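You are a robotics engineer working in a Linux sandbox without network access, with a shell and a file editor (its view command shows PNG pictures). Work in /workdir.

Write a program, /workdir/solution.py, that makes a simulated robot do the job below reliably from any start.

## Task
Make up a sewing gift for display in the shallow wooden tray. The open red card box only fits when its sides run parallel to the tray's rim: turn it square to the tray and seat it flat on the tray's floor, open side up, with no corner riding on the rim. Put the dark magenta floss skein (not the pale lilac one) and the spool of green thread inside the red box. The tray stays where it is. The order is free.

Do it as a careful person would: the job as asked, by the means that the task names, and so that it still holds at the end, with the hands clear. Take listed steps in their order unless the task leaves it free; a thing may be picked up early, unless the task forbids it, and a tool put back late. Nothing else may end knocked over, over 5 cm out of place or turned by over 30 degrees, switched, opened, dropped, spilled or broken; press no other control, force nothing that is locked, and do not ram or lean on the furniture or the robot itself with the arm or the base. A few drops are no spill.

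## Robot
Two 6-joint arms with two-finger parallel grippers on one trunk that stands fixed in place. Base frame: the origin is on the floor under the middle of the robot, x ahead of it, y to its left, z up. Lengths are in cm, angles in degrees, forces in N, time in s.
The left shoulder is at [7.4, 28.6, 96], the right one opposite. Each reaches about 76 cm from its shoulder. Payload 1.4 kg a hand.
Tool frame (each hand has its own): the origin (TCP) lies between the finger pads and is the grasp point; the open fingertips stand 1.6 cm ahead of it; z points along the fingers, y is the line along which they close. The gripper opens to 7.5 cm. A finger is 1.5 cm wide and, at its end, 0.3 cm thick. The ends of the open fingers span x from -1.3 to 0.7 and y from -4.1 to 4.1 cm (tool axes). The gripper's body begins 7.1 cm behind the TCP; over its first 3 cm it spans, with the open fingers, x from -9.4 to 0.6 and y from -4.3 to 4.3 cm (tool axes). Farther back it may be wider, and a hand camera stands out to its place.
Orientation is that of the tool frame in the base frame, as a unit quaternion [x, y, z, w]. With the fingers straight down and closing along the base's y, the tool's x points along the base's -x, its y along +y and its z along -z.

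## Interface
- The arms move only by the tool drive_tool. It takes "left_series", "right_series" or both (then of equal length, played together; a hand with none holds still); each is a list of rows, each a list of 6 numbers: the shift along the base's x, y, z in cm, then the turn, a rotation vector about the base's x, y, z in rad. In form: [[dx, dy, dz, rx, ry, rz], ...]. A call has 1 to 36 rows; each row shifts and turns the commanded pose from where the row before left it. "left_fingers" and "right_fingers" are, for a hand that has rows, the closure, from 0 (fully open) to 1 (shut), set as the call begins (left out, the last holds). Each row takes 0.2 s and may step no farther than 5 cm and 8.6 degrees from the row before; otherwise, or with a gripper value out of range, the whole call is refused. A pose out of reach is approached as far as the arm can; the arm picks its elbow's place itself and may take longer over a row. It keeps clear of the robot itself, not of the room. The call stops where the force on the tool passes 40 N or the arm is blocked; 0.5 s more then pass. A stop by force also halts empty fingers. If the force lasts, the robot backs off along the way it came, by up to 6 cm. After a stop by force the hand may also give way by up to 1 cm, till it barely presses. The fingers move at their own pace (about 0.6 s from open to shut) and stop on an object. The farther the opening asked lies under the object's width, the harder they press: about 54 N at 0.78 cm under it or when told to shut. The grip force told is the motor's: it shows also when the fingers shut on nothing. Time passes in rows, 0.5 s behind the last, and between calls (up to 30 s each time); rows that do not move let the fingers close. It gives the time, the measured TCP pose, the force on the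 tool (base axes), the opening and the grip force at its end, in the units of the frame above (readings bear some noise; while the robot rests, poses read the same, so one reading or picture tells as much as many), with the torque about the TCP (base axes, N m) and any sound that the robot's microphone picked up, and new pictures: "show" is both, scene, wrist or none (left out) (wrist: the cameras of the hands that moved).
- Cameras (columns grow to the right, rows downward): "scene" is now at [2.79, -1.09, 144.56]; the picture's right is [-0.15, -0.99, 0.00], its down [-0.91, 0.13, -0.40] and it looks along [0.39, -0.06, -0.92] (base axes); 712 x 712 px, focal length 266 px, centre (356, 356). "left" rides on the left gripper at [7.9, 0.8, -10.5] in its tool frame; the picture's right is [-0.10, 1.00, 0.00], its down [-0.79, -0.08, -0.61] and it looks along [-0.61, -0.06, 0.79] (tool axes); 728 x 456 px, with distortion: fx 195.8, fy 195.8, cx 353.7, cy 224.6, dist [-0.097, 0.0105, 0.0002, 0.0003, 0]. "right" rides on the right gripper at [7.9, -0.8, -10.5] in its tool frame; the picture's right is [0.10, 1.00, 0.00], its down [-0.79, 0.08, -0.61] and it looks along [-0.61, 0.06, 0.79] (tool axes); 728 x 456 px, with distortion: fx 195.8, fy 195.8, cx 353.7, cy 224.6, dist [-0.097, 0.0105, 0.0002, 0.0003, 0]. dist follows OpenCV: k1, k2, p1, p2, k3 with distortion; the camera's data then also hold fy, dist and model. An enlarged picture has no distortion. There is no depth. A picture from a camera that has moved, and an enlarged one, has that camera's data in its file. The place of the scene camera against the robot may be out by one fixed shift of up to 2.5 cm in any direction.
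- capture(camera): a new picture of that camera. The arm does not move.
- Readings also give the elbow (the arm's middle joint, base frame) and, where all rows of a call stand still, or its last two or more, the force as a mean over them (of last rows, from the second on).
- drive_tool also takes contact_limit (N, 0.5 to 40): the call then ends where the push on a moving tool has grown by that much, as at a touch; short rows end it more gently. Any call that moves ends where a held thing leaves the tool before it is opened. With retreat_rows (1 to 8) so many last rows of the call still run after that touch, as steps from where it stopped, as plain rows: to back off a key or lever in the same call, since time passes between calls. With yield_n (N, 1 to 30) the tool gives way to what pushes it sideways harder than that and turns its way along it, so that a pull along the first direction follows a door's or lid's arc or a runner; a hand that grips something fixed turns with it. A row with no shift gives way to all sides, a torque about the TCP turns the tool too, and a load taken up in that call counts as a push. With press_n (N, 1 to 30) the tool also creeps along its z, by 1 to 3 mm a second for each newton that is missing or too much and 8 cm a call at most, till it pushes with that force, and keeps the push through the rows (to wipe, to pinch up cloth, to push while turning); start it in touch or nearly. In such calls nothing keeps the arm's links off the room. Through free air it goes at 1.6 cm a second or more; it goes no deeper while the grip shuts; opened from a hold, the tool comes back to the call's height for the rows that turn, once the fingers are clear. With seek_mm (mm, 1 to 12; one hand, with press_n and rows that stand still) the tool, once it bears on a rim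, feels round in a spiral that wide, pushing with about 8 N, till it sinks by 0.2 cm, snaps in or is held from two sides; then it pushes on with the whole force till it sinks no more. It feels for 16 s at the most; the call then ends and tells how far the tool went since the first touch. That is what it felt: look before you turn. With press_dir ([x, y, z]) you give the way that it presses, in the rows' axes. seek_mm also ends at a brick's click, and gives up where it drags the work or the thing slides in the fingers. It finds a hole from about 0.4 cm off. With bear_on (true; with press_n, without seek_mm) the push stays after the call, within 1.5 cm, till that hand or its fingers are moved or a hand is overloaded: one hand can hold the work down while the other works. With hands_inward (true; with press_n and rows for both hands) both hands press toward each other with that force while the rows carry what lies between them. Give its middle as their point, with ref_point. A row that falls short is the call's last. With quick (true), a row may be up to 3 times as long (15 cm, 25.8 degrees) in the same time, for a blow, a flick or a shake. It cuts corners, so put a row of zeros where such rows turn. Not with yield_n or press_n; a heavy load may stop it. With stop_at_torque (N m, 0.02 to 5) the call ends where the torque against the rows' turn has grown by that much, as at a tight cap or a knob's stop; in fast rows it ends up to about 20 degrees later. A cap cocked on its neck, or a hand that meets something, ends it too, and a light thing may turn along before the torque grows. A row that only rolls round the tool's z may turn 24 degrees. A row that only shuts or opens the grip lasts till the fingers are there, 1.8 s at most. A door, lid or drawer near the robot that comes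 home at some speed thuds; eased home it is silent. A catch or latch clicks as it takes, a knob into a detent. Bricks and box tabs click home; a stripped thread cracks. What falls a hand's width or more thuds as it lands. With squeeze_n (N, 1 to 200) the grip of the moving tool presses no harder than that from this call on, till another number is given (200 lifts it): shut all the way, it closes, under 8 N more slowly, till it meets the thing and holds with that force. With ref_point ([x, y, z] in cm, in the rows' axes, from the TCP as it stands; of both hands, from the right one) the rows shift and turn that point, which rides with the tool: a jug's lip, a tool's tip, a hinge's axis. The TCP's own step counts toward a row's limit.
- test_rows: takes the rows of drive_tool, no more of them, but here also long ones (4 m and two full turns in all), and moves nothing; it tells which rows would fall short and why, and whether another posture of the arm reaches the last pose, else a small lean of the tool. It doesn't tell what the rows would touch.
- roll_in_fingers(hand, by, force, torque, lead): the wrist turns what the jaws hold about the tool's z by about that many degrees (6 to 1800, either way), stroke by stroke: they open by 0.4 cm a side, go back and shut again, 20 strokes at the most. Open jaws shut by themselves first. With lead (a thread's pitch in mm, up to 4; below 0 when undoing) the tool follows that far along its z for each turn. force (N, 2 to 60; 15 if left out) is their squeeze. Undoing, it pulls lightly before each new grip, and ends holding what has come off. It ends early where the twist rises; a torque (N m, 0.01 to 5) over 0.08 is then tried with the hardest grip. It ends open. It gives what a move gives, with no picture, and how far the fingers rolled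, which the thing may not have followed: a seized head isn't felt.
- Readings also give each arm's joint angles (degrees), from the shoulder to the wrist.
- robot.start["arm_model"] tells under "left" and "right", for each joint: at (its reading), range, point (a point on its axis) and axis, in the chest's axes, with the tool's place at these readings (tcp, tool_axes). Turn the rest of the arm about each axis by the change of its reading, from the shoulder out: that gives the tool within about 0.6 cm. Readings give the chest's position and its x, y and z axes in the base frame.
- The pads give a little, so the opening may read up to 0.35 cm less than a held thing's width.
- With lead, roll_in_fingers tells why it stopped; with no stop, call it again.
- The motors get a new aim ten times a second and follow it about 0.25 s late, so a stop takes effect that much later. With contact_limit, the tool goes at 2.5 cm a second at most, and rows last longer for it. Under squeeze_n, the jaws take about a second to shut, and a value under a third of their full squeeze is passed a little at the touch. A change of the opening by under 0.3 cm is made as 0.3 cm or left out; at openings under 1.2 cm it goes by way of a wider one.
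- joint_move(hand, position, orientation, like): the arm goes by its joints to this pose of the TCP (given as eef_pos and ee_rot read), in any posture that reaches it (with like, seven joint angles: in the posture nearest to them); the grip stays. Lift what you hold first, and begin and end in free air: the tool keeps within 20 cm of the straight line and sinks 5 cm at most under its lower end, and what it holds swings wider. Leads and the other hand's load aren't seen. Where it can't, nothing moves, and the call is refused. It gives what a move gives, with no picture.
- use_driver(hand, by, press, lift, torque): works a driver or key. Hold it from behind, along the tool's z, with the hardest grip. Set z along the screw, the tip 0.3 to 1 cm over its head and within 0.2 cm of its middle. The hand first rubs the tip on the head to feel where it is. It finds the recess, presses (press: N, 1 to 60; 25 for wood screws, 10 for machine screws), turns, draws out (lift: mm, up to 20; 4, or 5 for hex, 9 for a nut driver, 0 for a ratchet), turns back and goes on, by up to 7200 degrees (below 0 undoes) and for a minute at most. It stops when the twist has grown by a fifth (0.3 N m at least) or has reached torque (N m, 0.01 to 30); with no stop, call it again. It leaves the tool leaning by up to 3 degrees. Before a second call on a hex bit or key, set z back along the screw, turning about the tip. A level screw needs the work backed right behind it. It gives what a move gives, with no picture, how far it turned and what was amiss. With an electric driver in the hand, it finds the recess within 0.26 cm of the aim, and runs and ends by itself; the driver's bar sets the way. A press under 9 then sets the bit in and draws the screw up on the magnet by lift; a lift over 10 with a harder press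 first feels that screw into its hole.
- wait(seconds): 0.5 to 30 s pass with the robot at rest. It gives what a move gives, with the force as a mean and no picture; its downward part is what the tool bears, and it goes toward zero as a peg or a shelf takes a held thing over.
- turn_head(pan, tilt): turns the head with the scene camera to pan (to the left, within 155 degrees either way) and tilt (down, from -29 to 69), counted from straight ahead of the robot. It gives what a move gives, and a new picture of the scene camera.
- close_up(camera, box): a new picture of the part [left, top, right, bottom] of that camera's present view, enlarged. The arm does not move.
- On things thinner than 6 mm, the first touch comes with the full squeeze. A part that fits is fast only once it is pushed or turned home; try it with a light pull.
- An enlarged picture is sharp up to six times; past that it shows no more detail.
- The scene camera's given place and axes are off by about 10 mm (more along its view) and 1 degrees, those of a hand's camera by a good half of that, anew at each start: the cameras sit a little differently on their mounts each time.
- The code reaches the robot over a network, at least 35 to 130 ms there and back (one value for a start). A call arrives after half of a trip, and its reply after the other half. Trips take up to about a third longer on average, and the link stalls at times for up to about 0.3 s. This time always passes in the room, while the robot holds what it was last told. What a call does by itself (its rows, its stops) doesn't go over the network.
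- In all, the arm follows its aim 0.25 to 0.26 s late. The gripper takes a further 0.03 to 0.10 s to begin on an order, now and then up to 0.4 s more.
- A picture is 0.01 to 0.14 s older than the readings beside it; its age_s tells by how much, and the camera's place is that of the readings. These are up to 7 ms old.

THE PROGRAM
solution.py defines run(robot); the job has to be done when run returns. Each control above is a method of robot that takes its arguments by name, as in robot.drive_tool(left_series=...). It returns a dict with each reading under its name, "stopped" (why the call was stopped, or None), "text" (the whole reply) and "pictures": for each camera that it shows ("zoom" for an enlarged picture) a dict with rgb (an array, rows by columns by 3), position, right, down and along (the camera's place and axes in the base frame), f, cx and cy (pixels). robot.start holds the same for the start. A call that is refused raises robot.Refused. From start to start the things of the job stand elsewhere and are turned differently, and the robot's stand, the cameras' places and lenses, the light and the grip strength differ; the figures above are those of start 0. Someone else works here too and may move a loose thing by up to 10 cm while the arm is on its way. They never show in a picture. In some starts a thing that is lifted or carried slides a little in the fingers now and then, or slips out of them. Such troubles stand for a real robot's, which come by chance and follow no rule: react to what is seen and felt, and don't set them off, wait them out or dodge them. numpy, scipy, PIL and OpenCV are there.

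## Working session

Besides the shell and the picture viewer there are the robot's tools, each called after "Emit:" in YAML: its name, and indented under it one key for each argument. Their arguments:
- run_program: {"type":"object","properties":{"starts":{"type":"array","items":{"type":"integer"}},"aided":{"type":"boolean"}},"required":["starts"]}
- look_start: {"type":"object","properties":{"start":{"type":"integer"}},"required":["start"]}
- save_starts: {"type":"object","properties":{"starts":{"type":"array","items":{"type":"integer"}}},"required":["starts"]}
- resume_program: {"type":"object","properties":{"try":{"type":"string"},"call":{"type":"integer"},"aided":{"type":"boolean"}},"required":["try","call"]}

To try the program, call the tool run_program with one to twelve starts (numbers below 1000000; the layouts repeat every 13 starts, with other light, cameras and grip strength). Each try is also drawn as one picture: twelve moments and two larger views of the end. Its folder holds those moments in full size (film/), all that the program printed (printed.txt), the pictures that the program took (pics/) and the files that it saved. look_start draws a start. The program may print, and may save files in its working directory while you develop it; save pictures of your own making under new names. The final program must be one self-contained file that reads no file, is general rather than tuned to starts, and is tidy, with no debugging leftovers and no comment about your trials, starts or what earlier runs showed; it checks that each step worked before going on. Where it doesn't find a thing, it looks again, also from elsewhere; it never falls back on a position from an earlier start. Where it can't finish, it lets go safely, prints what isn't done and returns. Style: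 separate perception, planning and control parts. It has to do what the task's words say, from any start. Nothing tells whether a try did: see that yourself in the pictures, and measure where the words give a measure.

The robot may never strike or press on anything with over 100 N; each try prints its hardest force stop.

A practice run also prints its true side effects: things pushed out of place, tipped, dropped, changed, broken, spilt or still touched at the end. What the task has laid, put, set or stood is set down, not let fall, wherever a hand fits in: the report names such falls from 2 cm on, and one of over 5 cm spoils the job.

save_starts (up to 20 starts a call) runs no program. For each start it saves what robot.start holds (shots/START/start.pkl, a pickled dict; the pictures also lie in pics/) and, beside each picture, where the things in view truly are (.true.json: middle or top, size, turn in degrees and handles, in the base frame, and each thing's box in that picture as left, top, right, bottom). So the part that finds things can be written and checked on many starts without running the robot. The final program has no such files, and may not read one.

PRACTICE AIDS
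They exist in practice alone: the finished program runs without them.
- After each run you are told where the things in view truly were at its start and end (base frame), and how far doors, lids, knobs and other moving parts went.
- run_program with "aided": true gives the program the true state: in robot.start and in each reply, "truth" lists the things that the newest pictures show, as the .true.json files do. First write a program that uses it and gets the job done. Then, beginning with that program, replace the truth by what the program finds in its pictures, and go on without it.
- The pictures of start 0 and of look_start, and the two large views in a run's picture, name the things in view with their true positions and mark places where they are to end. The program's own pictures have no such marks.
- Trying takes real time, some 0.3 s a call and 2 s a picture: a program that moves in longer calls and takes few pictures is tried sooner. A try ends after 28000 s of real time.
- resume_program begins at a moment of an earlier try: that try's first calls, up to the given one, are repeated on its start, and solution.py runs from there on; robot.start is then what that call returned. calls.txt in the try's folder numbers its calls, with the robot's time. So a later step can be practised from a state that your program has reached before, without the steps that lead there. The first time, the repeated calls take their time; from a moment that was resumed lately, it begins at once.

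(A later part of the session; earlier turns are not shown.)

```bash
cd /workdir; cat dev/p1_base.py dev/p2_fit.py
```

```text
"""Make up a sewing gift: seat the red card box in the wooden tray, then lay the
magenta skein and stand the spool of green thread in it.

Lengths are in cm and angles in degrees; a pose is a 4 x 4 matrix. The file has
four parts: geometry, perception, planning and control.
"""
from collections import Counter
from contextlib import suppress
from copy import copy
from dataclasses import dataclass
from functools import cached_property
from itertools import product

import cv2
import numpy as np
from scipy import ndimage
from scipy.optimize import least_squares
from scipy.spatial import cKDTree
from scipy.spatial.transform import Rotation

# The things. Each has its origin in the middle of its foot, x along its length.
BOX = np.array([15.0, 13.0, 3.5])
BOX_WALL = 0.15
TRAY = np.array([19.0, 15.0, 2.2])
TRAY_WALL, TRAY_FLOOR = 0.8, 0.3
RIM_WIDTH, RIM_HEIGHT, RIM_CREASE = 0.53, 2.1, 0.45  # as the rounded rim looks
SPOOL_HEIGHT, SPOOL_RADIUS, FLANGE = 4.3, 1.42, 0.2
THREAD_RADIUS, THREAD_END = 1.23, 0.65
SKEIN_LENGTH, SKEIN_WIDTH, SKEIN_HEIGHT = 16.3, 1.3, 0.9
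SKEIN_LABEL = (-3.7, -2.9, -2.1)  # places along x that lie on its white label
SKEIN_GRIPS = (-5, -4, -3, -2, -1, 0, 4, 5)  # and places that are clear of its loose tail

MAGENTA_DEPTH = 1.5  # the least ratio of red and blue to green in the dark skein

# The part of the bench that is searched: x from, to and y from, to.
WORK_AREA = np.array([[28.0, 76.0], [-56.0, 56.0]])

# The gripper, in its tool frame.
FULL_OPENING = 7.5
FINGER_END = np.array([0.05, 0.0, 1.42])    # middle of the edge that ends a finger
FINGER_CORNER = np.array([0.65, 0.17, 0.85])  # as the hand camera sees it; y counts from the pad
HAND_CAMERA = np.array([8.5, 0.0, -11.2])
FRICTION = np.array([0.15, 0.7, 0.25, 0.12, 0.28, 0.15])  # how far each joint trails its command
TRUNK_FRONT = 24.0  # the hand camera stays ahead of this x while the hand is low

# How the things are handled.
OPENINGS = {"box": (3.6, 1.3), "skein": (3.8, 2.6), "spool": (6.0, 4.2)}  # to take a thing, and to leave it
LEAST_WIDTH = {"box": -1.0, "skein": 0.1, "spool": 1.0}  # the opening while a thing is held
SQUEEZE = {"box": 200, "skein": 25, "spool": 25}  # N
HEADROOM = {"box": 2.6, "skein": 1.6, "spool": 1.4}  # under a carried thing; a wide one dips as the wrist bends
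GUARD = 20.0      # N of push that end a move near the things
BOX_BITE = 2.0    # how deep the fingers reach down the box's wall
SPOOL_BITE = 1.2  # how far above the spool's foot they end
SKEIN_BITE = 0.4  # how far under a skein that is propped up they end
VANTAGE = 21.0    # how far above a thing the hand gets an overview of it
HOVER = 6.0       # how far above a grip the hand stops to look
TIPPING = 9.0     # the box's slant as it enters the tray
DIAGONAL = 39.8   # the skein's angle to the box's length
HEAD_TILT = 55.0
GOES = 5          # how often the robot sets about one thing
STILL = [0.0] * 6

TASKS = {"box": "the red box is not seated in the tray",
         "skein": "the magenta skein is not in the box",
         "spool": "the spool of green thread is not in the box"}


class Trouble(Exception):
    """A step did not go as planned."""


# ----------------------------------------------------------------------------
# Geometry
# ----------------------------------------------------------------------------

def shift(x=0.0, y=0.0, z=0.0):
    pose = np.eye(4)
    pose[:3, 3] = x, y, z
    return pose


def turn(x=0.0, y=0.0, z=0.0):
    """The pose turned by the rotation vector (x, y, z)."""
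    pose = np.eye(4)
    pose[:3, :3] = Rotation.from_rotvec([x, y, z], degrees=True).as_matrix()
    return pose


def nudge(step):
    """The pose for a shift (first three numbers) and a turn (last three)."""
    return shift(*step[:3]) @ turn(*step[3:])


def step_of(pose):
    return np.r_[pose[:3, 3], Rotation.from_matrix(pose[:3, :3]).as_rotvec(degrees=True)]


def raised(pose, height):
    return shift(z=height) @ pose


def inverse(pose):
    return np.linalg.inv(pose)


def carry(pose, points):
    return np.asarray(points, float) @ pose[:3, :3].T + pose[:3, 3]


def unit(vectors):
    return vectors / np.maximum(np.linalg.norm(vectors, axis=-1, keepdims=True), 1e-9)


def heading(pose):
    return np.degrees(np.arctan2(pose[1, 0], pose[0, 0]))


def lean(pose):
    return np.degrees(np.arccos(np.clip(pose[2, 2], -1, 1)))


def wrap(angle, period=360.0):
    return (angle + period / 2) % period - period / 2


def level(pose, height):
    """The pose stood upright at this height."""
    return shift(pose[0, 3], pose[1, 3], height) @ turn(z=heading(pose))


def is_lying(pose):
    return abs(pose[2, 2]) < 0.7


def corners(size):
    """The eight corners of a block that stands on its origin."""
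    return np.array(list(product((-0.5, 0.5), (-0.5, 0.5), (0.0, 1.0)))) * size


def ring(size, height):
    """Points round a rectangle at a height."""
    loop = np.array([[-1, -1], [1, -1], [1, 1], [-1, 1], [-1, -1]]) * size[:2] / 2
    points = np.concatenate([np.linspace(a, b, 24) for a, b in zip(loop, loop[1:])])
    return np.column_stack([points, np.full(len(points), height)])


# Points on each thing, for keeping clear of it.
SURFACES = {
    "tray": ring(TRAY - TRAY_WALL, TRAY[2]),
    "box": np.vstack([ring(BOX, BOX[2] * part) for part in (0.4, 0.7, 1.0)]),
    "skein": np.vstack([ring(np.array([SKEIN_LENGTH, SKEIN_WIDTH]), SKEIN_HEIGHT * part) for part in (0.4, 0.9)]),
    "spool": np.array([[SPOOL_RADIUS * np.cos(angle), SPOOL_RADIUS * np.sin(angle), height]
                       for angle in np.radians(range(0, 360, 20)) for height in np.linspace(0, SPOOL_HEIGHT, 5)]),
}


# ----------------------------------------------------------------------------
# Perception: pictures
# ----------------------------------------------------------------------------

class View:
    """A picture with its lens and the camera's pose, both as the robot told it and as it is best known."""

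    def __init__(self, picture):
        self.rgb = np.asarray(picture["rgb"], np.float32)
        self.focal = np.array([picture["f"], picture.get("fy", picture["f"])], float)
        self.centre = np.array([picture["cx"], picture["cy"]], float) - 0.5
        self.dist = np.asarray(picture.get("dist", np.zeros(5)), float)
        self.size = np.array(self.rgb.shape[1::-1])
        axes = np.column_stack([picture[axis] for axis in ("right", "down", "along")])
        self.told = shift(*picture["position"])
        self.told[:3, :3] = Rotation.from_matrix(axes).as_matrix()
        self.pose = self.told

    def project(self, points):
        """Pixels of points given in the camera's frame."""
        depth = np.maximum(points[..., 2], 0.3)
        x, y = points[..., 0] / depth, points[..., 1] / depth
        k1, k2, p1, p2, k3 = self.dist
        r2 = x * x + y * y
        gain = 1 + r2 * (k1 + r2 * (k2 + r2 * k3))
        bent = np.stack([x * gain + 2 * p1 * x * y + p2 * (r2 + 2 * x * x),
                         y * gain + p1 * (r2 + 2 * y * y) + 2 * p2 * x * y], -1)
        return bent * self.focal + self.centre

    def pixels(self, points):
        """Pixels of points given in the world."""
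        return self.project(carry(inverse(self.pose), points))

    def rays(self, pixels):
        """Directions of pixels in the camera's frame, with a depth of one."""
        flat = ((np.asarray(pixels, float) - self.centre) / self.focal).reshape(-1, 1, 2)
        stop = (cv2.TERM_CRITERIA_COUNT, 30, 0)
        flat = cv2.undistortPointsIter(flat, np.eye(3), self.dist, None, None, stop)[:, 0]
        return np.column_stack([flat, np.ones(len(flat))])

    def on_plane(self, pixels, height):
        """Where the pixels' rays meet the level plane at this height."""
        rays = self.rays(pixels) @ self.pose[:3, :3].T
        reach = (height - self.pose[2, 3]) / np.minimum(rays[:, 2], -1e-3)
        return self.pose[:3, 3] + rays * reach[:, None]

    def shows(self, pixels, margin=2):
        return np.all((pixels >= margin) & (pixels < self.size - 1 - margin), axis=-1)

    @cached_property
    def smooth(self):
        return cv2.GaussianBlur(self.rgb, (0, 0), 0.7)

    @cached_property
    def colours(self):
        """Masks of the colours that tell the things apart."""
        r, g, b = np.moveaxis(self.smooth + 4, -1, 0)
        most, least = np.maximum(np.maximum(r, g), b), np.minimum(np.minimum(r, g), b)
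        masks = {
            "red": (r > 1.55 * g) & (b > 0.9 * g) & (r > 1.35 * b),
            "magenta": (r > 1.25 * g) & (b > 1.45 * g) & (b > 0.85 * r) & (b > 60),
            "green": (g > 1.25 * r) & (g > 1.2 * b),
            "grey": (most < 1.25 * least) & (most > 70),
            "black": (most < 1.3 * least + 4) & (most < 105),
            "wood": (r > 0.95 * g) & (g > 1.1 * b) & (r < 1.7 * g),
        }
        return {name: mask.astype(np.float32) for name, mask in masks.items()}


def sample(image, pixels):
    """The image's values at pixels of any shape."""
    rows = pixels.reshape(len(pixels), -1, 2).astype(np.float32)
    values = cv2.remap(image, rows[..., 0], rows[..., 1], cv2.INTER_LINEAR,
                       borderMode=cv2.BORDER_REPLICATE)
    return values.reshape(pixels.shape[:-1] + image.shape[2:])


# ----------------------------------------------------------------------------
# Perception: outlines of the things, as seen from an eye in the thing's frame
# ----------------------------------------------------------------------------

@dataclass
class Outline:
    """Short pieces of edge: their middles, half spans and ways out of the thing."""
    points: np.ndarray
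    spans: np.ndarray
    outward: np.ndarray
    colour: np.ndarray

    def __getitem__(self, chosen):
        return Outline(*(part[chosen] for part in vars(self).values()))

    def moved(self, pose):
        axes = pose[:3, :3].T
        return Outline(carry(pose, self.points), self.spans @ axes, self.outward @ axes, self.colour)

    @staticmethod
    def join(outlines):
        return Outline(*(np.concatenate(parts) for parts in zip(*(vars(o).values() for o in outlines))))

    @staticmethod
    def along(path, outward, colour):
        """The pieces between the successive points of a path."""
        points = (path[1:] + path[:-1]) / 2
        return Outline(points, (path[1:] - path[:-1]) / 2,
                       np.broadcast_to(outward, points.shape), np.full(len(points), colour))

    @staticmethod
    def straight(start, end, outward, colour, piece, trim=0.25):
        start, end = np.array(start, float), np.array(end, float)
        length, way = np.linalg.norm(end - start), unit(end - start)
        path = np.linspace(start + trim * way, end - trim * way, max(3, round(length / piece)) + 1)
        return Outline.along(path, outward, colour)


def hidden(points, eye, blocks):
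    """Which points lie behind one of the blocks, each given by two corners."""
    rays = eye - points
    rays = np.where(np.abs(rays) < 1e-6, 1e-6, rays)
    result = np.zeros(len(points), bool)
    for low, high in blocks:
        a, b = (np.array(low) - points) / rays, (np.array(high) - points) / rays
        enter, leave = np.minimum(a, b).max(1), np.maximum(a, b).min(1)
        result |= (leave > np.maximum(enter, 0)) & (enter < 1)
    return result


def walls(size, thickness, inset=0.0):
    """The four walls of an open box as blocks, each given by two corners."""
    blocks = []
    for k, side in product((0, 1), (-1, 1)):
        ends = np.array([-size / 2 + inset, size / 2 - inset])
        ends[:, k] = side * (size[k] / 2 - thickness + inset), side * (size[k] / 2 - inset)
        ends[:, 2] = 0, size[2] - inset
        blocks.append((ends.min(0), ends.max(0)))
    return blocks


def behind(outline_of, pose, blocks):
    """The outline less what the blocks hide; `pose` is the thing's pose among the blocks."""
    def visible(eye):
        outline = outline_of(eye)
        return outline[~hidden(carry(pose, outline.points), carry(pose, eye), blocks)]
    return visible


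def box_outline(eye):
    """The box's silhouette, and both sides of the lit top of each wall turned to the eye.

    The outer side, the lip, shows in most light; the inner one, the brink, only against shade.
    """
    middle, axes, edges = np.array([0, 0, BOX[2] / 2]), np.eye(3), []
    for k, a, b in product(range(3), (-1, 1), (-1, 1)):
        first, second = a * axes[(k + 1) % 3], b * axes[(k + 2) % 3]
        out = first + second
        point, half = middle + out * BOX / 2, axes[k] * BOX / 2
        seen = [(eye - point) @ face > 0 for face in (first, second)]
        if seen[0] != seen[1]:
            edges.append(Outline.straight(point - half, point + half, out, "red", 0.7))
        elif all(seen) and out[2] > 0 and (eye - point) @ (out * [1, 1, 0]) > 3:
            for line, colour in ((point, "lip"), (point - BOX_WALL * out * [1, 1, 0], "brink")):
                edges.append(Outline.straight(line - half, line + half, -axes[2], colour, 0.7))
    return Outline.join(edges)


def tray_outline(eye):
    """The two top edges of each bar of the rim, and the foot of each face turned to the eye."""
    up, edges = np.array([0.0, 0.0, 1.0]), []
    for k, side in product((0, 1), (-1, 1)):
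        out = side * np.eye(3)[k]
        half = np.eye(3)[1 - k] * (TRAY[1 - k] / 2 - TRAY_WALL)
        for face, place, low in ((out, out * TRAY / 2, 0.05), (-out, out * (TRAY / 2 - RIM_WIDTH), RIM_CREASE)):
            foot, brow = place + up * low, place + up * RIM_HEIGHT
            facing = unit(eye - brow) @ face
            edges.append(Outline.straight(brow - half, brow + half, face - up * (facing > 0), "wood", 1.2))
            if facing > 0.15:
                edges.append(Outline.straight(foot - half, foot + half, face, "wood", 1.2))
    outline = Outline.join(edges)
    return outline[~hidden(outline.points, eye, walls(TRAY * [1, 1, 0] + up * RIM_HEIGHT, RIM_WIDTH, 0.1))]


def spool_outline(eye):
    """The border of the thread, and the back of the flange that is turned to the eye."""
    toward = unit(np.array([eye[0], eye[1], 0.0]))
    across, up = np.array([-toward[1], toward[0], 0.0]), np.array([0.0, 0.0, 1.0])
    away = max(np.hypot(eye[0], eye[1]), SPOOL_RADIUS + 0.01)
    near, far = (SPOOL_HEIGHT, 0.0) if eye[2] > SPOOL_HEIGHT / 2 else (0.0, SPOOL_HEIGHT)
    inward, cosine, edges = np.sign(far - near), THREAD_RADIUS / away, []
    for side in (-1, 1):
        normal = toward * cosine + side * across * np.sqrt(1 - cosine ** 2)
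        line = normal * THREAD_RADIUS
        edges.append(Outline.straight(line + up * (near + inward * 1.9), line + up * (far - inward * 0.7),
                                      normal, "green", 0.3, trim=0))
    for radius, height, first, last, way, colour in (
            (SPOOL_RADIUS, near, 100, 260, -inward, "grey"),
            (SPOOL_RADIUS, near + inward * FLANGE, -42, 42, -inward, "green"),
            (THREAD_RADIUS, far - inward * THREAD_END, -65, 65, inward, "green")):
        angles = np.radians(np.linspace(first, last, 11))[:, None]
        ring = np.cos(angles) * toward + np.sin(angles) * across
        edges.append(Outline.along(ring * radius + up * height, way * up, colour))
    return Outline.join(edges)


# ----------------------------------------------------------------------------
# Perception: fitting an outline to a picture
# ----------------------------------------------------------------------------

# The colours which show that something else stands before an edge.
COVERS = {"wood": ["black", "red", "magenta"], **dict.fromkeys(["red", "lip", "brink"], ["black", "green"])}


@dataclass
class Fit:
    """A pose, how many pieces of outline the picture bears out, and their share of those in sight."""
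    pose: np.ndarray
    matched: int
    share: float

    def good(self, matched, share=0.6):
        return self.matched >= matched and self.share >= share


def lay_out(view, outline, pose):
    """The pieces that fall into the picture, with their pixels and outward normals there."""
    points = carry(pose, outline.points)
    pixels = view.project(points)
    spans = view.project(carry(pose, outline.points + outline.spans)) - pixels
    normals = unit(spans[:, ::-1] * [1, -1])
    outward = view.project(carry(pose, outline.points + 0.05 * outline.outward)) - pixels
    normals *= np.where(np.sum(normals * outward, 1) < 0, -1, 1)[:, None]
    keep = view.shows(pixels, 4) & (points[:, 2] > 1)
    return outline[keep], pixels[keep], spans[keep], normals[keep]


def edge_strengths(view, outline, pixels, spans, normals, offsets):
    """How much each offset across each piece looks like its edge, and where something covers it."""
    across = pixels[:, None] + offsets[None, :, None] * normals[:, None]
    grid = across[:, :, None] + np.linspace(-0.9, 0.9, 7)[:, None] * spans[:, None, None]
    profile = sample(view.smooth, grid).mean(2) + 25
    slope = np.gradient(profile, offsets, axis=1) / ndimage.gaussian_filter1d(profile, 10, axis=1)
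    grey = slope.mean(2, keepdims=True)
    strength = np.linalg.norm(grey + 3 * (slope - grey), axis=2)
    inside, outside = across - 2.5 * normals[:, None], across + 2.5 * normals[:, None]
    covered, masks = np.zeros(strength.shape, bool), view.colours
    for colour in np.unique(outline.colour):
        rows = outline.colour == colour
        if colour == "lip":
            gate = sample(masks["red"], outside[rows]) * (grey[rows, :, 0] < 0)
        elif colour == "brink":
            gate = sample(masks["red"], inside[rows]) * (grey[rows, :, 0] > 0)
        elif colour == "wood":
            gate = sample(masks["wood"], inside[rows])
        else:
            gate = sample(masks[colour], inside[rows]) * (1 - sample(masks[colour], outside[rows]))
        strength[rows] *= gate > 0.3
        for cover in COVERS.get(colour, ()):
            covered[rows] |= sample(masks[cover], inside[rows]) + sample(masks[cover], outside[rows]) > 0.5
    covered |= ~view.shows(across)
    return np.where(covered, 0, strength), covered


def match_edges(view, outline, pixels, spans, normals, search):
    """For each piece the offset of its likeliest edge, a weight, and whether it ought to show."""
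    offsets = np.arange(-search - 1, search + 1.01, 0.5)
    strength, covered = edge_strengths(view, outline, pixels, spans, normals, offsets)
    before, middle, after = strength[:, :-2], strength[:, 1:-1], strength[:, 2:]
    peak = (middle >= before) & (middle > after) & (before > 0) & (after > 0)
    score = peak * middle * np.exp(-0.5 * (offsets[1:-1] / search) ** 2)
    rows, best = np.arange(len(score)), score.argmax(1)
    a, b, c = before[rows, best], middle[rows, best], after[rows, best]
    offset = offsets[1:-1][best] + 0.25 * np.clip((a - c) / np.minimum(a - 2 * b + c, -1e-6), -1, 1)
    weight = np.clip((score[rows, best] - 0.02) / 0.08, 0, 1)
    return offset, weight, ~covered[:, len(offsets) // 2] & (outline.colour != "brink")


def slopes(function):
    """The change of a function of a pose step, per cm and per degree."""
    base = function(np.zeros(6))
    return np.column_stack([(function(0.01 * step) - base) / 0.01 for step in np.eye(6)])


def likeliest_pose(view, outline_of, guess, doubt):
    """Of many poses scattered round the guess, the one with the most edge under its outline.

    This settles which is which among faint edges that run side by side.
    """
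    pose = inverse(view.pose) @ guess
    laid = lay_out(view, outline_of(inverse(pose)[:3, 3]), pose)
    outline, pixels, _, normals = laid
    if len(pixels) < 6:
        return guess
    slope = slopes(lambda step: np.sum(view.project(carry(pose @ nudge(step), outline.points)) * normals, 1))
    reach = np.clip(3 * np.linalg.norm(slope * doubt, axis=1).max(), 4, 60)
    offsets = np.arange(-reach, reach, 0.5)
    strength = edge_strengths(view, *laid, offsets)[0]
    strength = np.pad(np.sqrt(np.maximum(strength, 0.015)), ((0, 0), (1, 1)))
    dice, steps = np.random.default_rng(0), np.zeros((1, 6))
    for scatter, slack in ((1.0, 5), (0.4, 5), (0.25, 3), (0.15, 3), (0.08, 1), (0.04, 1)):
        steps = np.vstack([steps, dice.choice(steps, 6000) + scatter * dice.normal(size=(6000, 6))])
        places = np.clip(np.round(2 * ((steps * doubt) @ slope.T + reach)).astype(int) + 1, 0, len(offsets) + 1)
        score = ndimage.maximum_filter1d(strength, slack, axis=1)[np.arange(len(pixels)), places].sum(1)
        steps = steps[np.argsort(0.15 * np.sum(steps ** 2, 1) - score)[:round(250 * scatter)]]
    return guess @ nudge(steps[0] * doubt)


def fit_outline(view, outline_of, guess, doubt, search=None):
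    """Move a thing from its guessed pose in the world till its outline lies on the picture's edges.

    `doubt` is how far off the guess may be along and about the thing's own axes, and
    `search` how many pixels to each side plain edges are first looked for; without
    it, the fit begins at the likeliest pose.
    """
    start = guess if search else likeliest_pose(view, outline_of, guess, np.asarray(doubt))
    pose, guess, search = inverse(view.pose) @ start, inverse(view.pose) @ guess, search or 2.5
    stiffness = np.diag(1 / np.square(doubt))
    for reach in [*np.geomspace(search, 2.5, 2 + round(np.log2(search))), 2]:
        laid = lay_out(view, outline_of(inverse(pose)[:3, 3]), pose)
        outline, pixels, _, normals = laid
        if len(pixels) < 6:
            return Fit(view.pose @ guess, 0, 0.0)
        offset, weight, plain = match_edges(view, *laid, reach)
        edge = pixels + offset[:, None] * normals

        def miss(step):
            return np.sum((view.project(carry(pose @ nudge(step), outline.points)) - edge) * normals, 1)

        slope = slopes(miss)
        for width in np.geomspace(reach, max(0.6, reach / 5), 4):
            error = miss(np.zeros(6))
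            pull = slope.T * (weight / (1 + (error / width) ** 2) ** 2 / max(1.0, reach / 3) ** 2)
            drift = step_of(inverse(guess) @ pose)
            pose = pose @ nudge(np.linalg.solve(pull @ slope + stiffness, -pull @ error - stiffness @ drift))
    allowed = max(1.0, 0.07 * view.focal[0] / np.linalg.norm(pose[:3, 3]))
    good = (np.abs(miss(np.zeros(6))) < allowed) & (weight > 0.1)
    return Fit(view.pose @ pose, int(good.sum()), float(good.sum() / max((plain | good).sum(), 1)))


def best_fit(fits):
    return max(fits, key=lambda fit: fit.matched * fit.share, default=Fit(np.eye(4), 0, 0.0))
```

```bash
cd /workdir; cat dev/p3_find.py
```

```text
# ----------------------------------------------------------------------------
# Perception: finding the things
# ----------------------------------------------------------------------------

def blobs(mask, least):
    """The pixels of each patch of a mask that has at least so many, largest first."""
    count, labels, stats, _ = cv2.connectedComponentsWithStats((mask > 0.5).astype(np.uint8))
    large = sorted((k for k in range(1, count) if stats[k, 4] >= least), key=lambda k: -stats[k, 4])
    return [np.argwhere(labels == k)[:, ::-1] for k in large]


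def in_work_area(points):
    """Whether points of the bench lie where a hand could get at them."""
    (near, far), (right, left) = WORK_AREA
    x, y = points[..., 0], points[..., 1]
    return (x > near) & (x < far) & (y > right) & (y < left)


def guess_box(view):
    """A rough pose of the box: the one whose corners span the same as the largest red patch on the bench."""
    angles = np.radians(np.arange(0, 360, 10))
    ways = np.stack([np.cos(angles), np.sin(angles)])
    for patch in blobs(view.colours["red"], 400):
        depth = view.focal[0] * np.sqrt(BOX[0] * BOX[1] / len(patch))
        middle = carry(view.pose, view.rays(patch.mean(0))[0] * depth) - [0, 0, BOX[2] / 2]
        if not in_work_area(middle):
            continue
        extent = (patch @ ways).max(0) + 0.5

        def miss(step):
            span = (view.pixels(carry(shift(*middle) @ nudge(step), corners(BOX))) @ ways).max(0)
            return np.r_[span - extent, step[3:5] / 2]

        results = [least_squares(miss, [0, 0, 0, 0, 0, angle], max_nfev=25) for angle in range(-60, 91, 45)]
        return shift(*middle) @ nudge(min(results, key=lambda result: result.cost).x)
    return None


def visible_box(box, tray):
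    """The box's outline, less what the tray's rim hides."""
    return behind(box_outline, inverse(tray) @ box, walls(TRAY + [0, 0, 0.15], TRAY_WALL))


def visible_tray(tray, box):
    """The tray's outline, less what the box hides."""
    return behind(tray_outline, inverse(box) @ tray, [corners(BOX + [0.3, 0.3, 0.15])[[0, -1]]])


def fit_box(view, guess, doubt, search, tray=None):
    return fit_outline(view, box_outline if tray is None else visible_box(guess, tray), guess, doubt, search)


def track_box(view, guess, tray=None):
    """The fit of the held box. With few edges in sight, it has slid only if that fits clearly better."""
    near = fit_box(view, guess, [0.7, 1, 1, 8, 4, 3], 25, tray)
    if near.good(80, 0.8):
        return near
    best = fit_box(view, guess, [0.03, 0.03, 0.03, 0.2, 0.2, 0.2], 3, tray)
    for fit in (near, fit_box(view, guess, [2, 3, 3, 25, 10, 10], 60, tray)):
        if fit.matched > 1.15 * best.matched + 2:
            best = fit
    return best


def fit_tray(view, guess, doubt, search, box):
    return fit_outline(view, visible_tray(guess, box), guess, doubt, search)


def rim_score(shade, wood, size, scale):
    """For each pixel of a plan view, how much an upright rectangle round it looks like a wooden rim."""
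    score = 1.0
    for k in (0, 1):
        length = round((size[1 - k] - 2 * TRAY_WALL) * scale)
        window = (length // 2, 1) if k == 0 else (1, length // 2)
        edge = cv2.blur(np.roll(shade, 1, k) - np.roll(shade, -1, k), window)
        edge = cv2.blur(np.minimum(np.sqrt(cv2.transform(edge * edge, np.ones((1, 3)))), 0.4), window)
        rim = cv2.blur(cv2.blur(wood, window), window)
        for side in (-1, 1):
            outer, middle, inner = (round(side * scale * (size[k] / 2 - part * RIM_WIDTH)) for part in (0.1, 0.5, 0.9))
            score = score * (np.roll(edge, outer, k) + np.roll(edge, inner, k)) * np.roll(rim, middle, k) ** 2
    return score


def guess_trays(view, bench, count=3):
    """Likely poses of the tray, from plan views at the rim's height turned every way."""
    scale, half = 5.0, np.linalg.norm(np.diff(WORK_AREA)) / 2
    steps = np.arange(-half, half, 1 / scale)
    grid = np.stack(np.meshgrid(steps, steps, 0.0, indexing="ij"), -1)[:, :, 0]
    points = grid + [*WORK_AREA.mean(1), bench + RIM_HEIGHT]
    pixels = view.pixels(points)
    shade = np.log(sample(view.smooth, pixels) + 25)
    layers = (3 * shade - 2 * shade.mean(2, keepdims=True), sample(view.colours["wood"], pixels),
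              in_work_area(points).astype(np.float32))
    found = []
    for angle in np.arange(0, 90, 2.5):
        turning = cv2.getRotationMatrix2D((half * scale, half * scale), -angle, 1)
        shade, wood, area = (cv2.warpAffine(layer, turning, (len(steps),) * 2) for layer in layers)
        for quarter in (0, 1):
            score = area * rim_score(shade, wood, TRAY[[quarter, 1 - quarter]], scale)
            best = np.unravel_index(score.argmax(), score.shape)
            pose = shift(*WORK_AREA.mean(1), bench) @ turn(z=angle) @ shift(*grid[best]) @ turn(z=90 * quarter)
            found.append((score[best], pose))
    poses = []
    for _, pose in sorted(found, key=lambda item: -item[0]):
        if all(np.linalg.norm(pose[:2, 3] - other[:2, 3]) > 1.5
               or abs(wrap(heading(pose) - heading(other), 180)) > 8 for other in poses):
            poses.append(pose)
    return poses[:count]


def guess_spools(view, bench):
    """Where green patches of the thread's size are."""
    places = []
    for patch in blobs(view.colours["green"], 12):
        points = view.on_plane(patch, bench + SPOOL_RADIUS)
        place = points.mean(0)
        if in_work_area(place) and 0.9 < np.linalg.norm(points - place, axis=1).max() < 5:
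            places.append(place)
    return places


def lying_spool(middle, angle):
    return shift(*middle) @ turn(z=angle) @ turn(y=90) @ shift(z=-SPOOL_HEIGHT / 2)


def fit_spool(view, place, floor):
    """Fit the spool near a place, standing on the floor's height or else lying on it."""
    pixel = view.pixels(place)[None]
    search = 1.0 * view.focal[0] / np.linalg.norm(place - view.pose[:3, 3])
    foot = shift(*view.on_plane(pixel, floor + 1.3)[0, :2], floor)
    standing = fit_outline(view, spool_outline, foot, [2, 2, 0.2, 1, 1, 0.1], search)
    if standing.good(28, 0.7):
        return standing
    middle = view.on_plane(pixel, floor + SPOOL_RADIUS)[0]
    lying = [fit_outline(view, spool_outline, lying_spool(middle, angle), [0.2, 2, 2, 20, 2, 0.1], search)
             for angle in range(0, 180, 20)]
    return best_fit([standing, *lying])


def magenta_pixels(view):
    mask = cv2.morphologyEx(view.colours["magenta"], cv2.MORPH_OPEN, np.ones((2, 2)), anchor=(0, 0))
    return np.concatenate([np.zeros((0, 2), int), *blobs(mask, 6)])


def strand(points):
    """The two ends of a level row of points, and the share of the points that lie in the row."""
    near = np.ones(len(points), bool)
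    for width in (2.0, 1.2, 1.0):
        middle = points[near].mean(0)
        way = np.linalg.svd(points[near] - middle, full_matrices=False)[2][0]
        across = np.abs((points - middle)[:, :2] @ [-way[1], way[0]])
        near = across <= max(width, np.percentile(across, 30))
    return middle + np.outer(np.percentile((points[near] - middle) @ way, [0.2, 99.8]), way), near.mean()


def skein_between(first, second):
    """The skein's pose with its axis from one point to another."""
    way = second - first
    angles = np.degrees([np.arctan2(way[1], way[0]), np.arcsin(unit(way)[2])])
    return shift(*(first + second) / 2) @ turn(z=angles[0]) @ turn(y=-angles[1]) @ shift(z=-SKEIN_HEIGHT / 2)


def rest_skein(view, ends, scene):
    """The lowest pose of the skein, with its ends on the rays to these points, that passes over all rims."""
    eye, best = view.pose[:3, 3], None
    tops = np.vstack([carry(scene.poses[name], SURFACES[name]) for name in ("tray", "box")])
    for rises in product(np.arange(0, 6, 0.4), repeat=2):
        points = ends + (eye - ends) * (np.array(rises) / (eye - ends)[:, 2])[:, None]
        pose, length = skein_between(*points), np.linalg.norm(points[1] - points[0])
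        x, y, z = carry(inverse(pose), tops).T
        depth = z[(np.abs(x) < length / 2 - 0.5) & (np.abs(y) < 0.4)].max(initial=0)
        cost = sum(rises) + 20 * depth + 2 * max(length - SKEIN_LENGTH - 0.5, 0)
        if best is None or cost < best[0]:
            best = cost, pose
    return best[1]


def orient_skein(view, pose):
    """Of the skein's two senses, the one that has its white label in the right place."""
    def whiteness(pose):
        label = carry(pose, [[x, 0, SKEIN_HEIGHT / 2] for x in SKEIN_LABEL])
        return sample(view.smooth, view.pixels(label)).min(1).sum()

    return max(pose, pose @ turn(z=180), key=whiteness)


def find_skein(view, scene):
    """The pose of the long row of deep magenta in the work area, or None; pale lilac is passed over."""
    pixels = magenta_pixels(view)
    if len(pixels) < 30:
        return None
    points = view.on_plane(pixels, scene.bench + SKEIN_HEIGHT / 2)
    near = in_work_area(points)
    points, colours = points[near], view.smooth[pixels[near, 1], pixels[near, 0]]
    cells = np.round(2 * (points[:, :2] - WORK_AREA[:, 0])).astype(int)
    grid = np.zeros(cells.max(0, initial=0) + 1, bool)
    grid[tuple(cells.T)] = True
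    groups = ndimage.label(ndimage.maximum_filter(grid, 10))[0][tuple(cells.T)]
    for group in np.argsort(-np.bincount(groups))[:3]:
        chosen = groups == group
        if chosen.sum() >= 30 and np.median(colours[chosen] @ [0.5, -MAGENTA_DEPTH, 0.5]) > 0:
            ends, straight = strand(points[chosen])
            if 0.6 < np.linalg.norm(ends[1] - ends[0]) / SKEIN_LENGTH < 1.3 and straight > 0.8:
                return orient_skein(view, rest_skein(view, ends, scene))
    return None


def track_skein(view, guess):
    """The skein's pose in the plane of a guess, reckoned from the end nearer to the camera, or None."""
    pixels = magenta_pixels(view)
    if len(pixels) < 40:
        return None
    local = copy(view)
    local.pose = inverse(guess) @ view.pose
    points = local.on_plane(pixels, SKEIN_HEIGHT / 2)
    points = points[(np.abs(points[:, 0]) < SKEIN_LENGTH / 2 + 4) & (np.abs(points[:, 1]) < 3.5)]
    if len(points) < 40:
        return None
    ends = strand(points)[0]
    ends = ends[np.argsort(ends[:, 0])]
    length, pose = np.linalg.norm(ends[1] - ends[0]), skein_between(*ends)
    if length < 4:
        return None
    toward = np.sign(carry(inverse(pose), local.pose[:3, 3])[0])
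    return guess @ pose @ shift(toward * (length - SKEIN_LENGTH) / 2)


def find_spool(view, scene):
    """The pose of the spool of green thread, or None."""
    fit = best_fit([fit_spool(view, place, scene.floor(place)) for place in guess_spools(view, scene.bench)[:3]])
    return fit.pose if fit.good(18, 0.45) else None


def track_spool(view, guess):
    """The pose of the spool that rests near a guess in the same attitude, or None."""
    middle = carry(guess, [0, 0, SPOOL_HEIGHT / 2])
    ways = [(place - middle)[:2] for place in guess_spools(view, middle[2] - SPOOL_HEIGHT / 2)]
    doubt = [0.2, 1, 1, 10, 0.1, 0.1] if is_lying(guess) else [1, 1, 0.3, 0.1, 0.1, 0.1]
    fit = best_fit([fit_outline(view, spool_outline, shift(*way) @ guess, doubt, 16)
                    for way in [np.zeros(2), *ways] if np.linalg.norm(way) < 5])
    return fit.pose if fit.good(12, 0.35) else None


def camera_from_fingers(views, camera, opening):
    """The hand camera's pose in the tool frame, put right by where it sees the fingertips, or None.

    The views have different backgrounds, so the fingers are what is dark in all of them.
    """
    light = np.max([view.smooth for view in views], axis=(0, 3)).astype(np.uint8)
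    mask = cv2.threshold(light, 0, 1, cv2.THRESH_BINARY_INV | cv2.THRESH_OTSU)[1]
    fingers = blobs(cv2.morphologyEx(mask, cv2.MORPH_OPEN, np.ones((3, 3))), 3000)
    if len(fingers) != 2:
        return None
    tips = []
    for finger in fingers:
        rays = views[0].rays(finger) @ camera[:3, :3].T
        rise = np.arctan2(rays[:, 2], -rays[:, 0])
        tip = unit(rays[rise > rise.max() - 0.004]).mean(0)
        tips.append(tip / np.hypot(tip[0], tip[2]))
    first, second = sorted(tips, key=lambda tip: tip[1])
    distance = (opening + 2 * FINGER_CORNER[1]) / (second[1] - first[1])
    better = camera.copy()
    better[:3, 3] = FINGER_CORNER * [1, 0, 1] - distance * (first + second) / 2
    askew = distance * np.linalg.norm((second - first)[[0, 2]])
    return better if askew < 0.25 and np.linalg.norm(better[:3, 3] - camera[:3, 3]) < 3.5 else None


# ----------------------------------------------------------------------------
# Perception: the whole scene
# ----------------------------------------------------------------------------

@dataclass
class Scene:
    """The bench's height, the turn that levelled the camera, and the poses of the things that were found."""
    bench: float
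    levelling: np.ndarray
    poses: dict

    def within(self, name, points, margin=0.0):
        """Whether all the points lie over the tray or the box."""
        local = carry(inverse(self.poses[name]), points)
        return bool(np.all(np.abs(local[..., :2]) < {"tray": TRAY, "box": BOX}[name][:2] / 2 + margin))

    def floor(self, point):
        """The height of what a thing stands on at this point."""
        if self.within("box", point):
            return self.poses["box"][2, 3] + BOX_WALL
        return self.bench + TRAY_FLOOR * self.within("tray", point)

    def propped(self, name):
        """Whether the thing is a skein that rests on a rim, with air under its middle."""
        middle = self.poses[name][:3, 3]
        return name == "skein" and middle[2] > self.floor(middle) + 0.5

    def in_box(self, name):
        """Whether the skein or the spool lies between the box's walls and down on its floor."""
        if name not in self.poses:
            return False
        axis = {"skein": [[x, 0, SKEIN_HEIGHT / 2] for x in (-0.4 * SKEIN_LENGTH, 0.4 * SKEIN_LENGTH)],
                "spool": [[0, 0, SPOOL_HEIGHT / 2]]}[name]
        points = carry(self.poses[name], axis)
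        heights = carry(inverse(self.poses["box"]), points)[:, 2]
        return self.within("box", points) and heights.max() < {"skein": 2.0, "spool": BOX[2]}[name]

    def seated(self, slack=0.65):
        """Whether the box is square within the tray's rim, with no corner higher than `slack` over the floor."""
        box = inverse(self.poses["tray"]) @ self.poses["box"]
        foot = corners(BOX * [1, 1, 0])
        return (box[2, 2] > 0 and carry(box, foot)[:, 2].max() < TRAY_FLOOR + slack
                and self.within("tray", carry(self.poses["box"], foot), -0.1))

    def unfinished(self):
        """The things that are not in their place, in the order in which to take them."""
        loose = [name for name in ("skein", "spool") if not self.in_box(name)]
        if self.seated():
            return loose
        in_tray = [name for name in loose if name in self.poses and self.within("tray", self.poses[name][:3, 3], 1)]
        return in_tray + ["box"] + [name for name in loose if name not in in_tray]


def find_box(plain, zoom):
    """A first fit of the box, with the enlarged view that it was made in; None if it does not show."""
    guess = guess_box(plain)
    if guess is None:
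        return None, None
    view = zoom(plain, guess[:3, 3], 16)
    fit = fit_box(view, guess, [5, 5, 5, 8, 8, 10], 30)
    return (fit.pose if fit.good(35, 0.4) else None), view


def settle_box(view, box, tray):
    """The box's best fit by a known tray, whose rim and shadow can mislead a first fit."""
    eye, top = carry(inverse(tray), [view.pose[:3, 3], carry(box, [0, 0, BOX[2]])])
    top += (eye - top) * (TRAY_FLOOR + BOX[2] - top[2]) / (eye - top)[2]
    flat = tray @ shift(*top) @ turn(z=heading(inverse(tray) @ box)) @ shift(z=-BOX[2])
    fits = [fit_box(view, guess, [0.4, 0.4, 0.5, 1.5, 1.5, 1.5], None, tray) for guess in (box, flat)]
    fits.append(fit_box(view, box, [5, 5, 5, 8, 8, 10], 30, tray))
    return fit_box(view, best_fit(fits).pose, [2, 2, 2, 4, 4, 4], 3, tray)


def find_tray(view, box, last, doubt):
    """A rough pose of the tray: under the box, where the last scene had it, or wherever a rim shows."""
    def fits(guesses):
        return [fit_tray(view, guess, [1, 1, *doubt, 4], 4, box) for guess in guesses]

    bench = last.bench if last else box[2, 3]
    fit = best_fit(fits([level(box, bench)] + ([last.poses["tray"]] if last else [])))
    if not fit.good(50, 0.75):
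        fit = best_fit([fit, *fits(guess_trays(view, bench))])
    return fit.pose if fit.good(30, 0.5) else None


def find_loose(view, scene):
    """Add to the scene what it lacks of the skein and the spool, as far as the view shows them."""
    for name, find in (("skein", find_skein), ("spool", find_spool)):
        pose = None if name in scene.poses else find(view, scene)
        if pose is not None:
            scene.poses[name] = pose


def find_box_and_tray(plain, zoom, last):
    """The poses of the box and the tray and a view of the whole work area, or None.

    `zoom(plain, point, reach)` gives an enlarged view of what lies round a point.
    """
    box, near_box = find_box(plain, zoom)
    if box is None:
        return None
    doubt = [0.1, 0.2, 0.2] if last else [0.7, 1.5, 1.5]
    wide = zoom(plain, np.r_[WORK_AREA.mean(1), box[2, 3]], 56)
    guess = find_tray(wide, box, last, doubt)
    if guess is None:
        return None
    near_tray = near_box if np.linalg.norm((guess - box)[:2, 3]) < 3 else zoom(plain, guess[:3, 3], 16)
    tray = fit_tray(near_tray, guess, [0.5, 0.5, *doubt, 2], None, box)
    box = settle_box(near_box, box, tray.pose)
    return (box.pose, tray.pose, wide) if tray.good(30, 0.5) and box.good(35, 0.6) else None


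def find_bench(plain, zoom):
    """A first scene, or None. The camera's pose is only roughly known, so it is turned till the bench is level."""
    found = find_box_and_tray(plain, zoom, None)
    if found is None:
        return None
    box, tray, _ = found
    on_bench = lean(inverse(tray) @ box) < 3 and np.linalg.norm((box - tray)[:2, 3]) > BOX[1]
    ground = box if on_bench else tray
    pivot = shift(*ground[:3, 3])
    levelling = pivot @ turn(*np.degrees(np.cross(ground[:3, 2], [0, 0, 1]))) @ inverse(pivot)
    return Scene(ground[2, 3], levelling, {"tray": level(tray, ground[2, 3])})


def survey(plain, zoom, last=None):
    """The scene as a camera shows it, or None; the bench is taken over from a last survey from the same spot."""
    last = last or find_bench(plain, zoom)
    if last is None:
        return None
    plain.pose = last.levelling @ plain.pose
    found = find_box_and_tray(plain, zoom, last)
    if found is None:
        return None
    box, tray, wide = found
    scene = Scene(last.bench, last.levelling, {"tray": level(tray, last.bench), "box": box})
    find_loose(wide, scene)
    return scene
```

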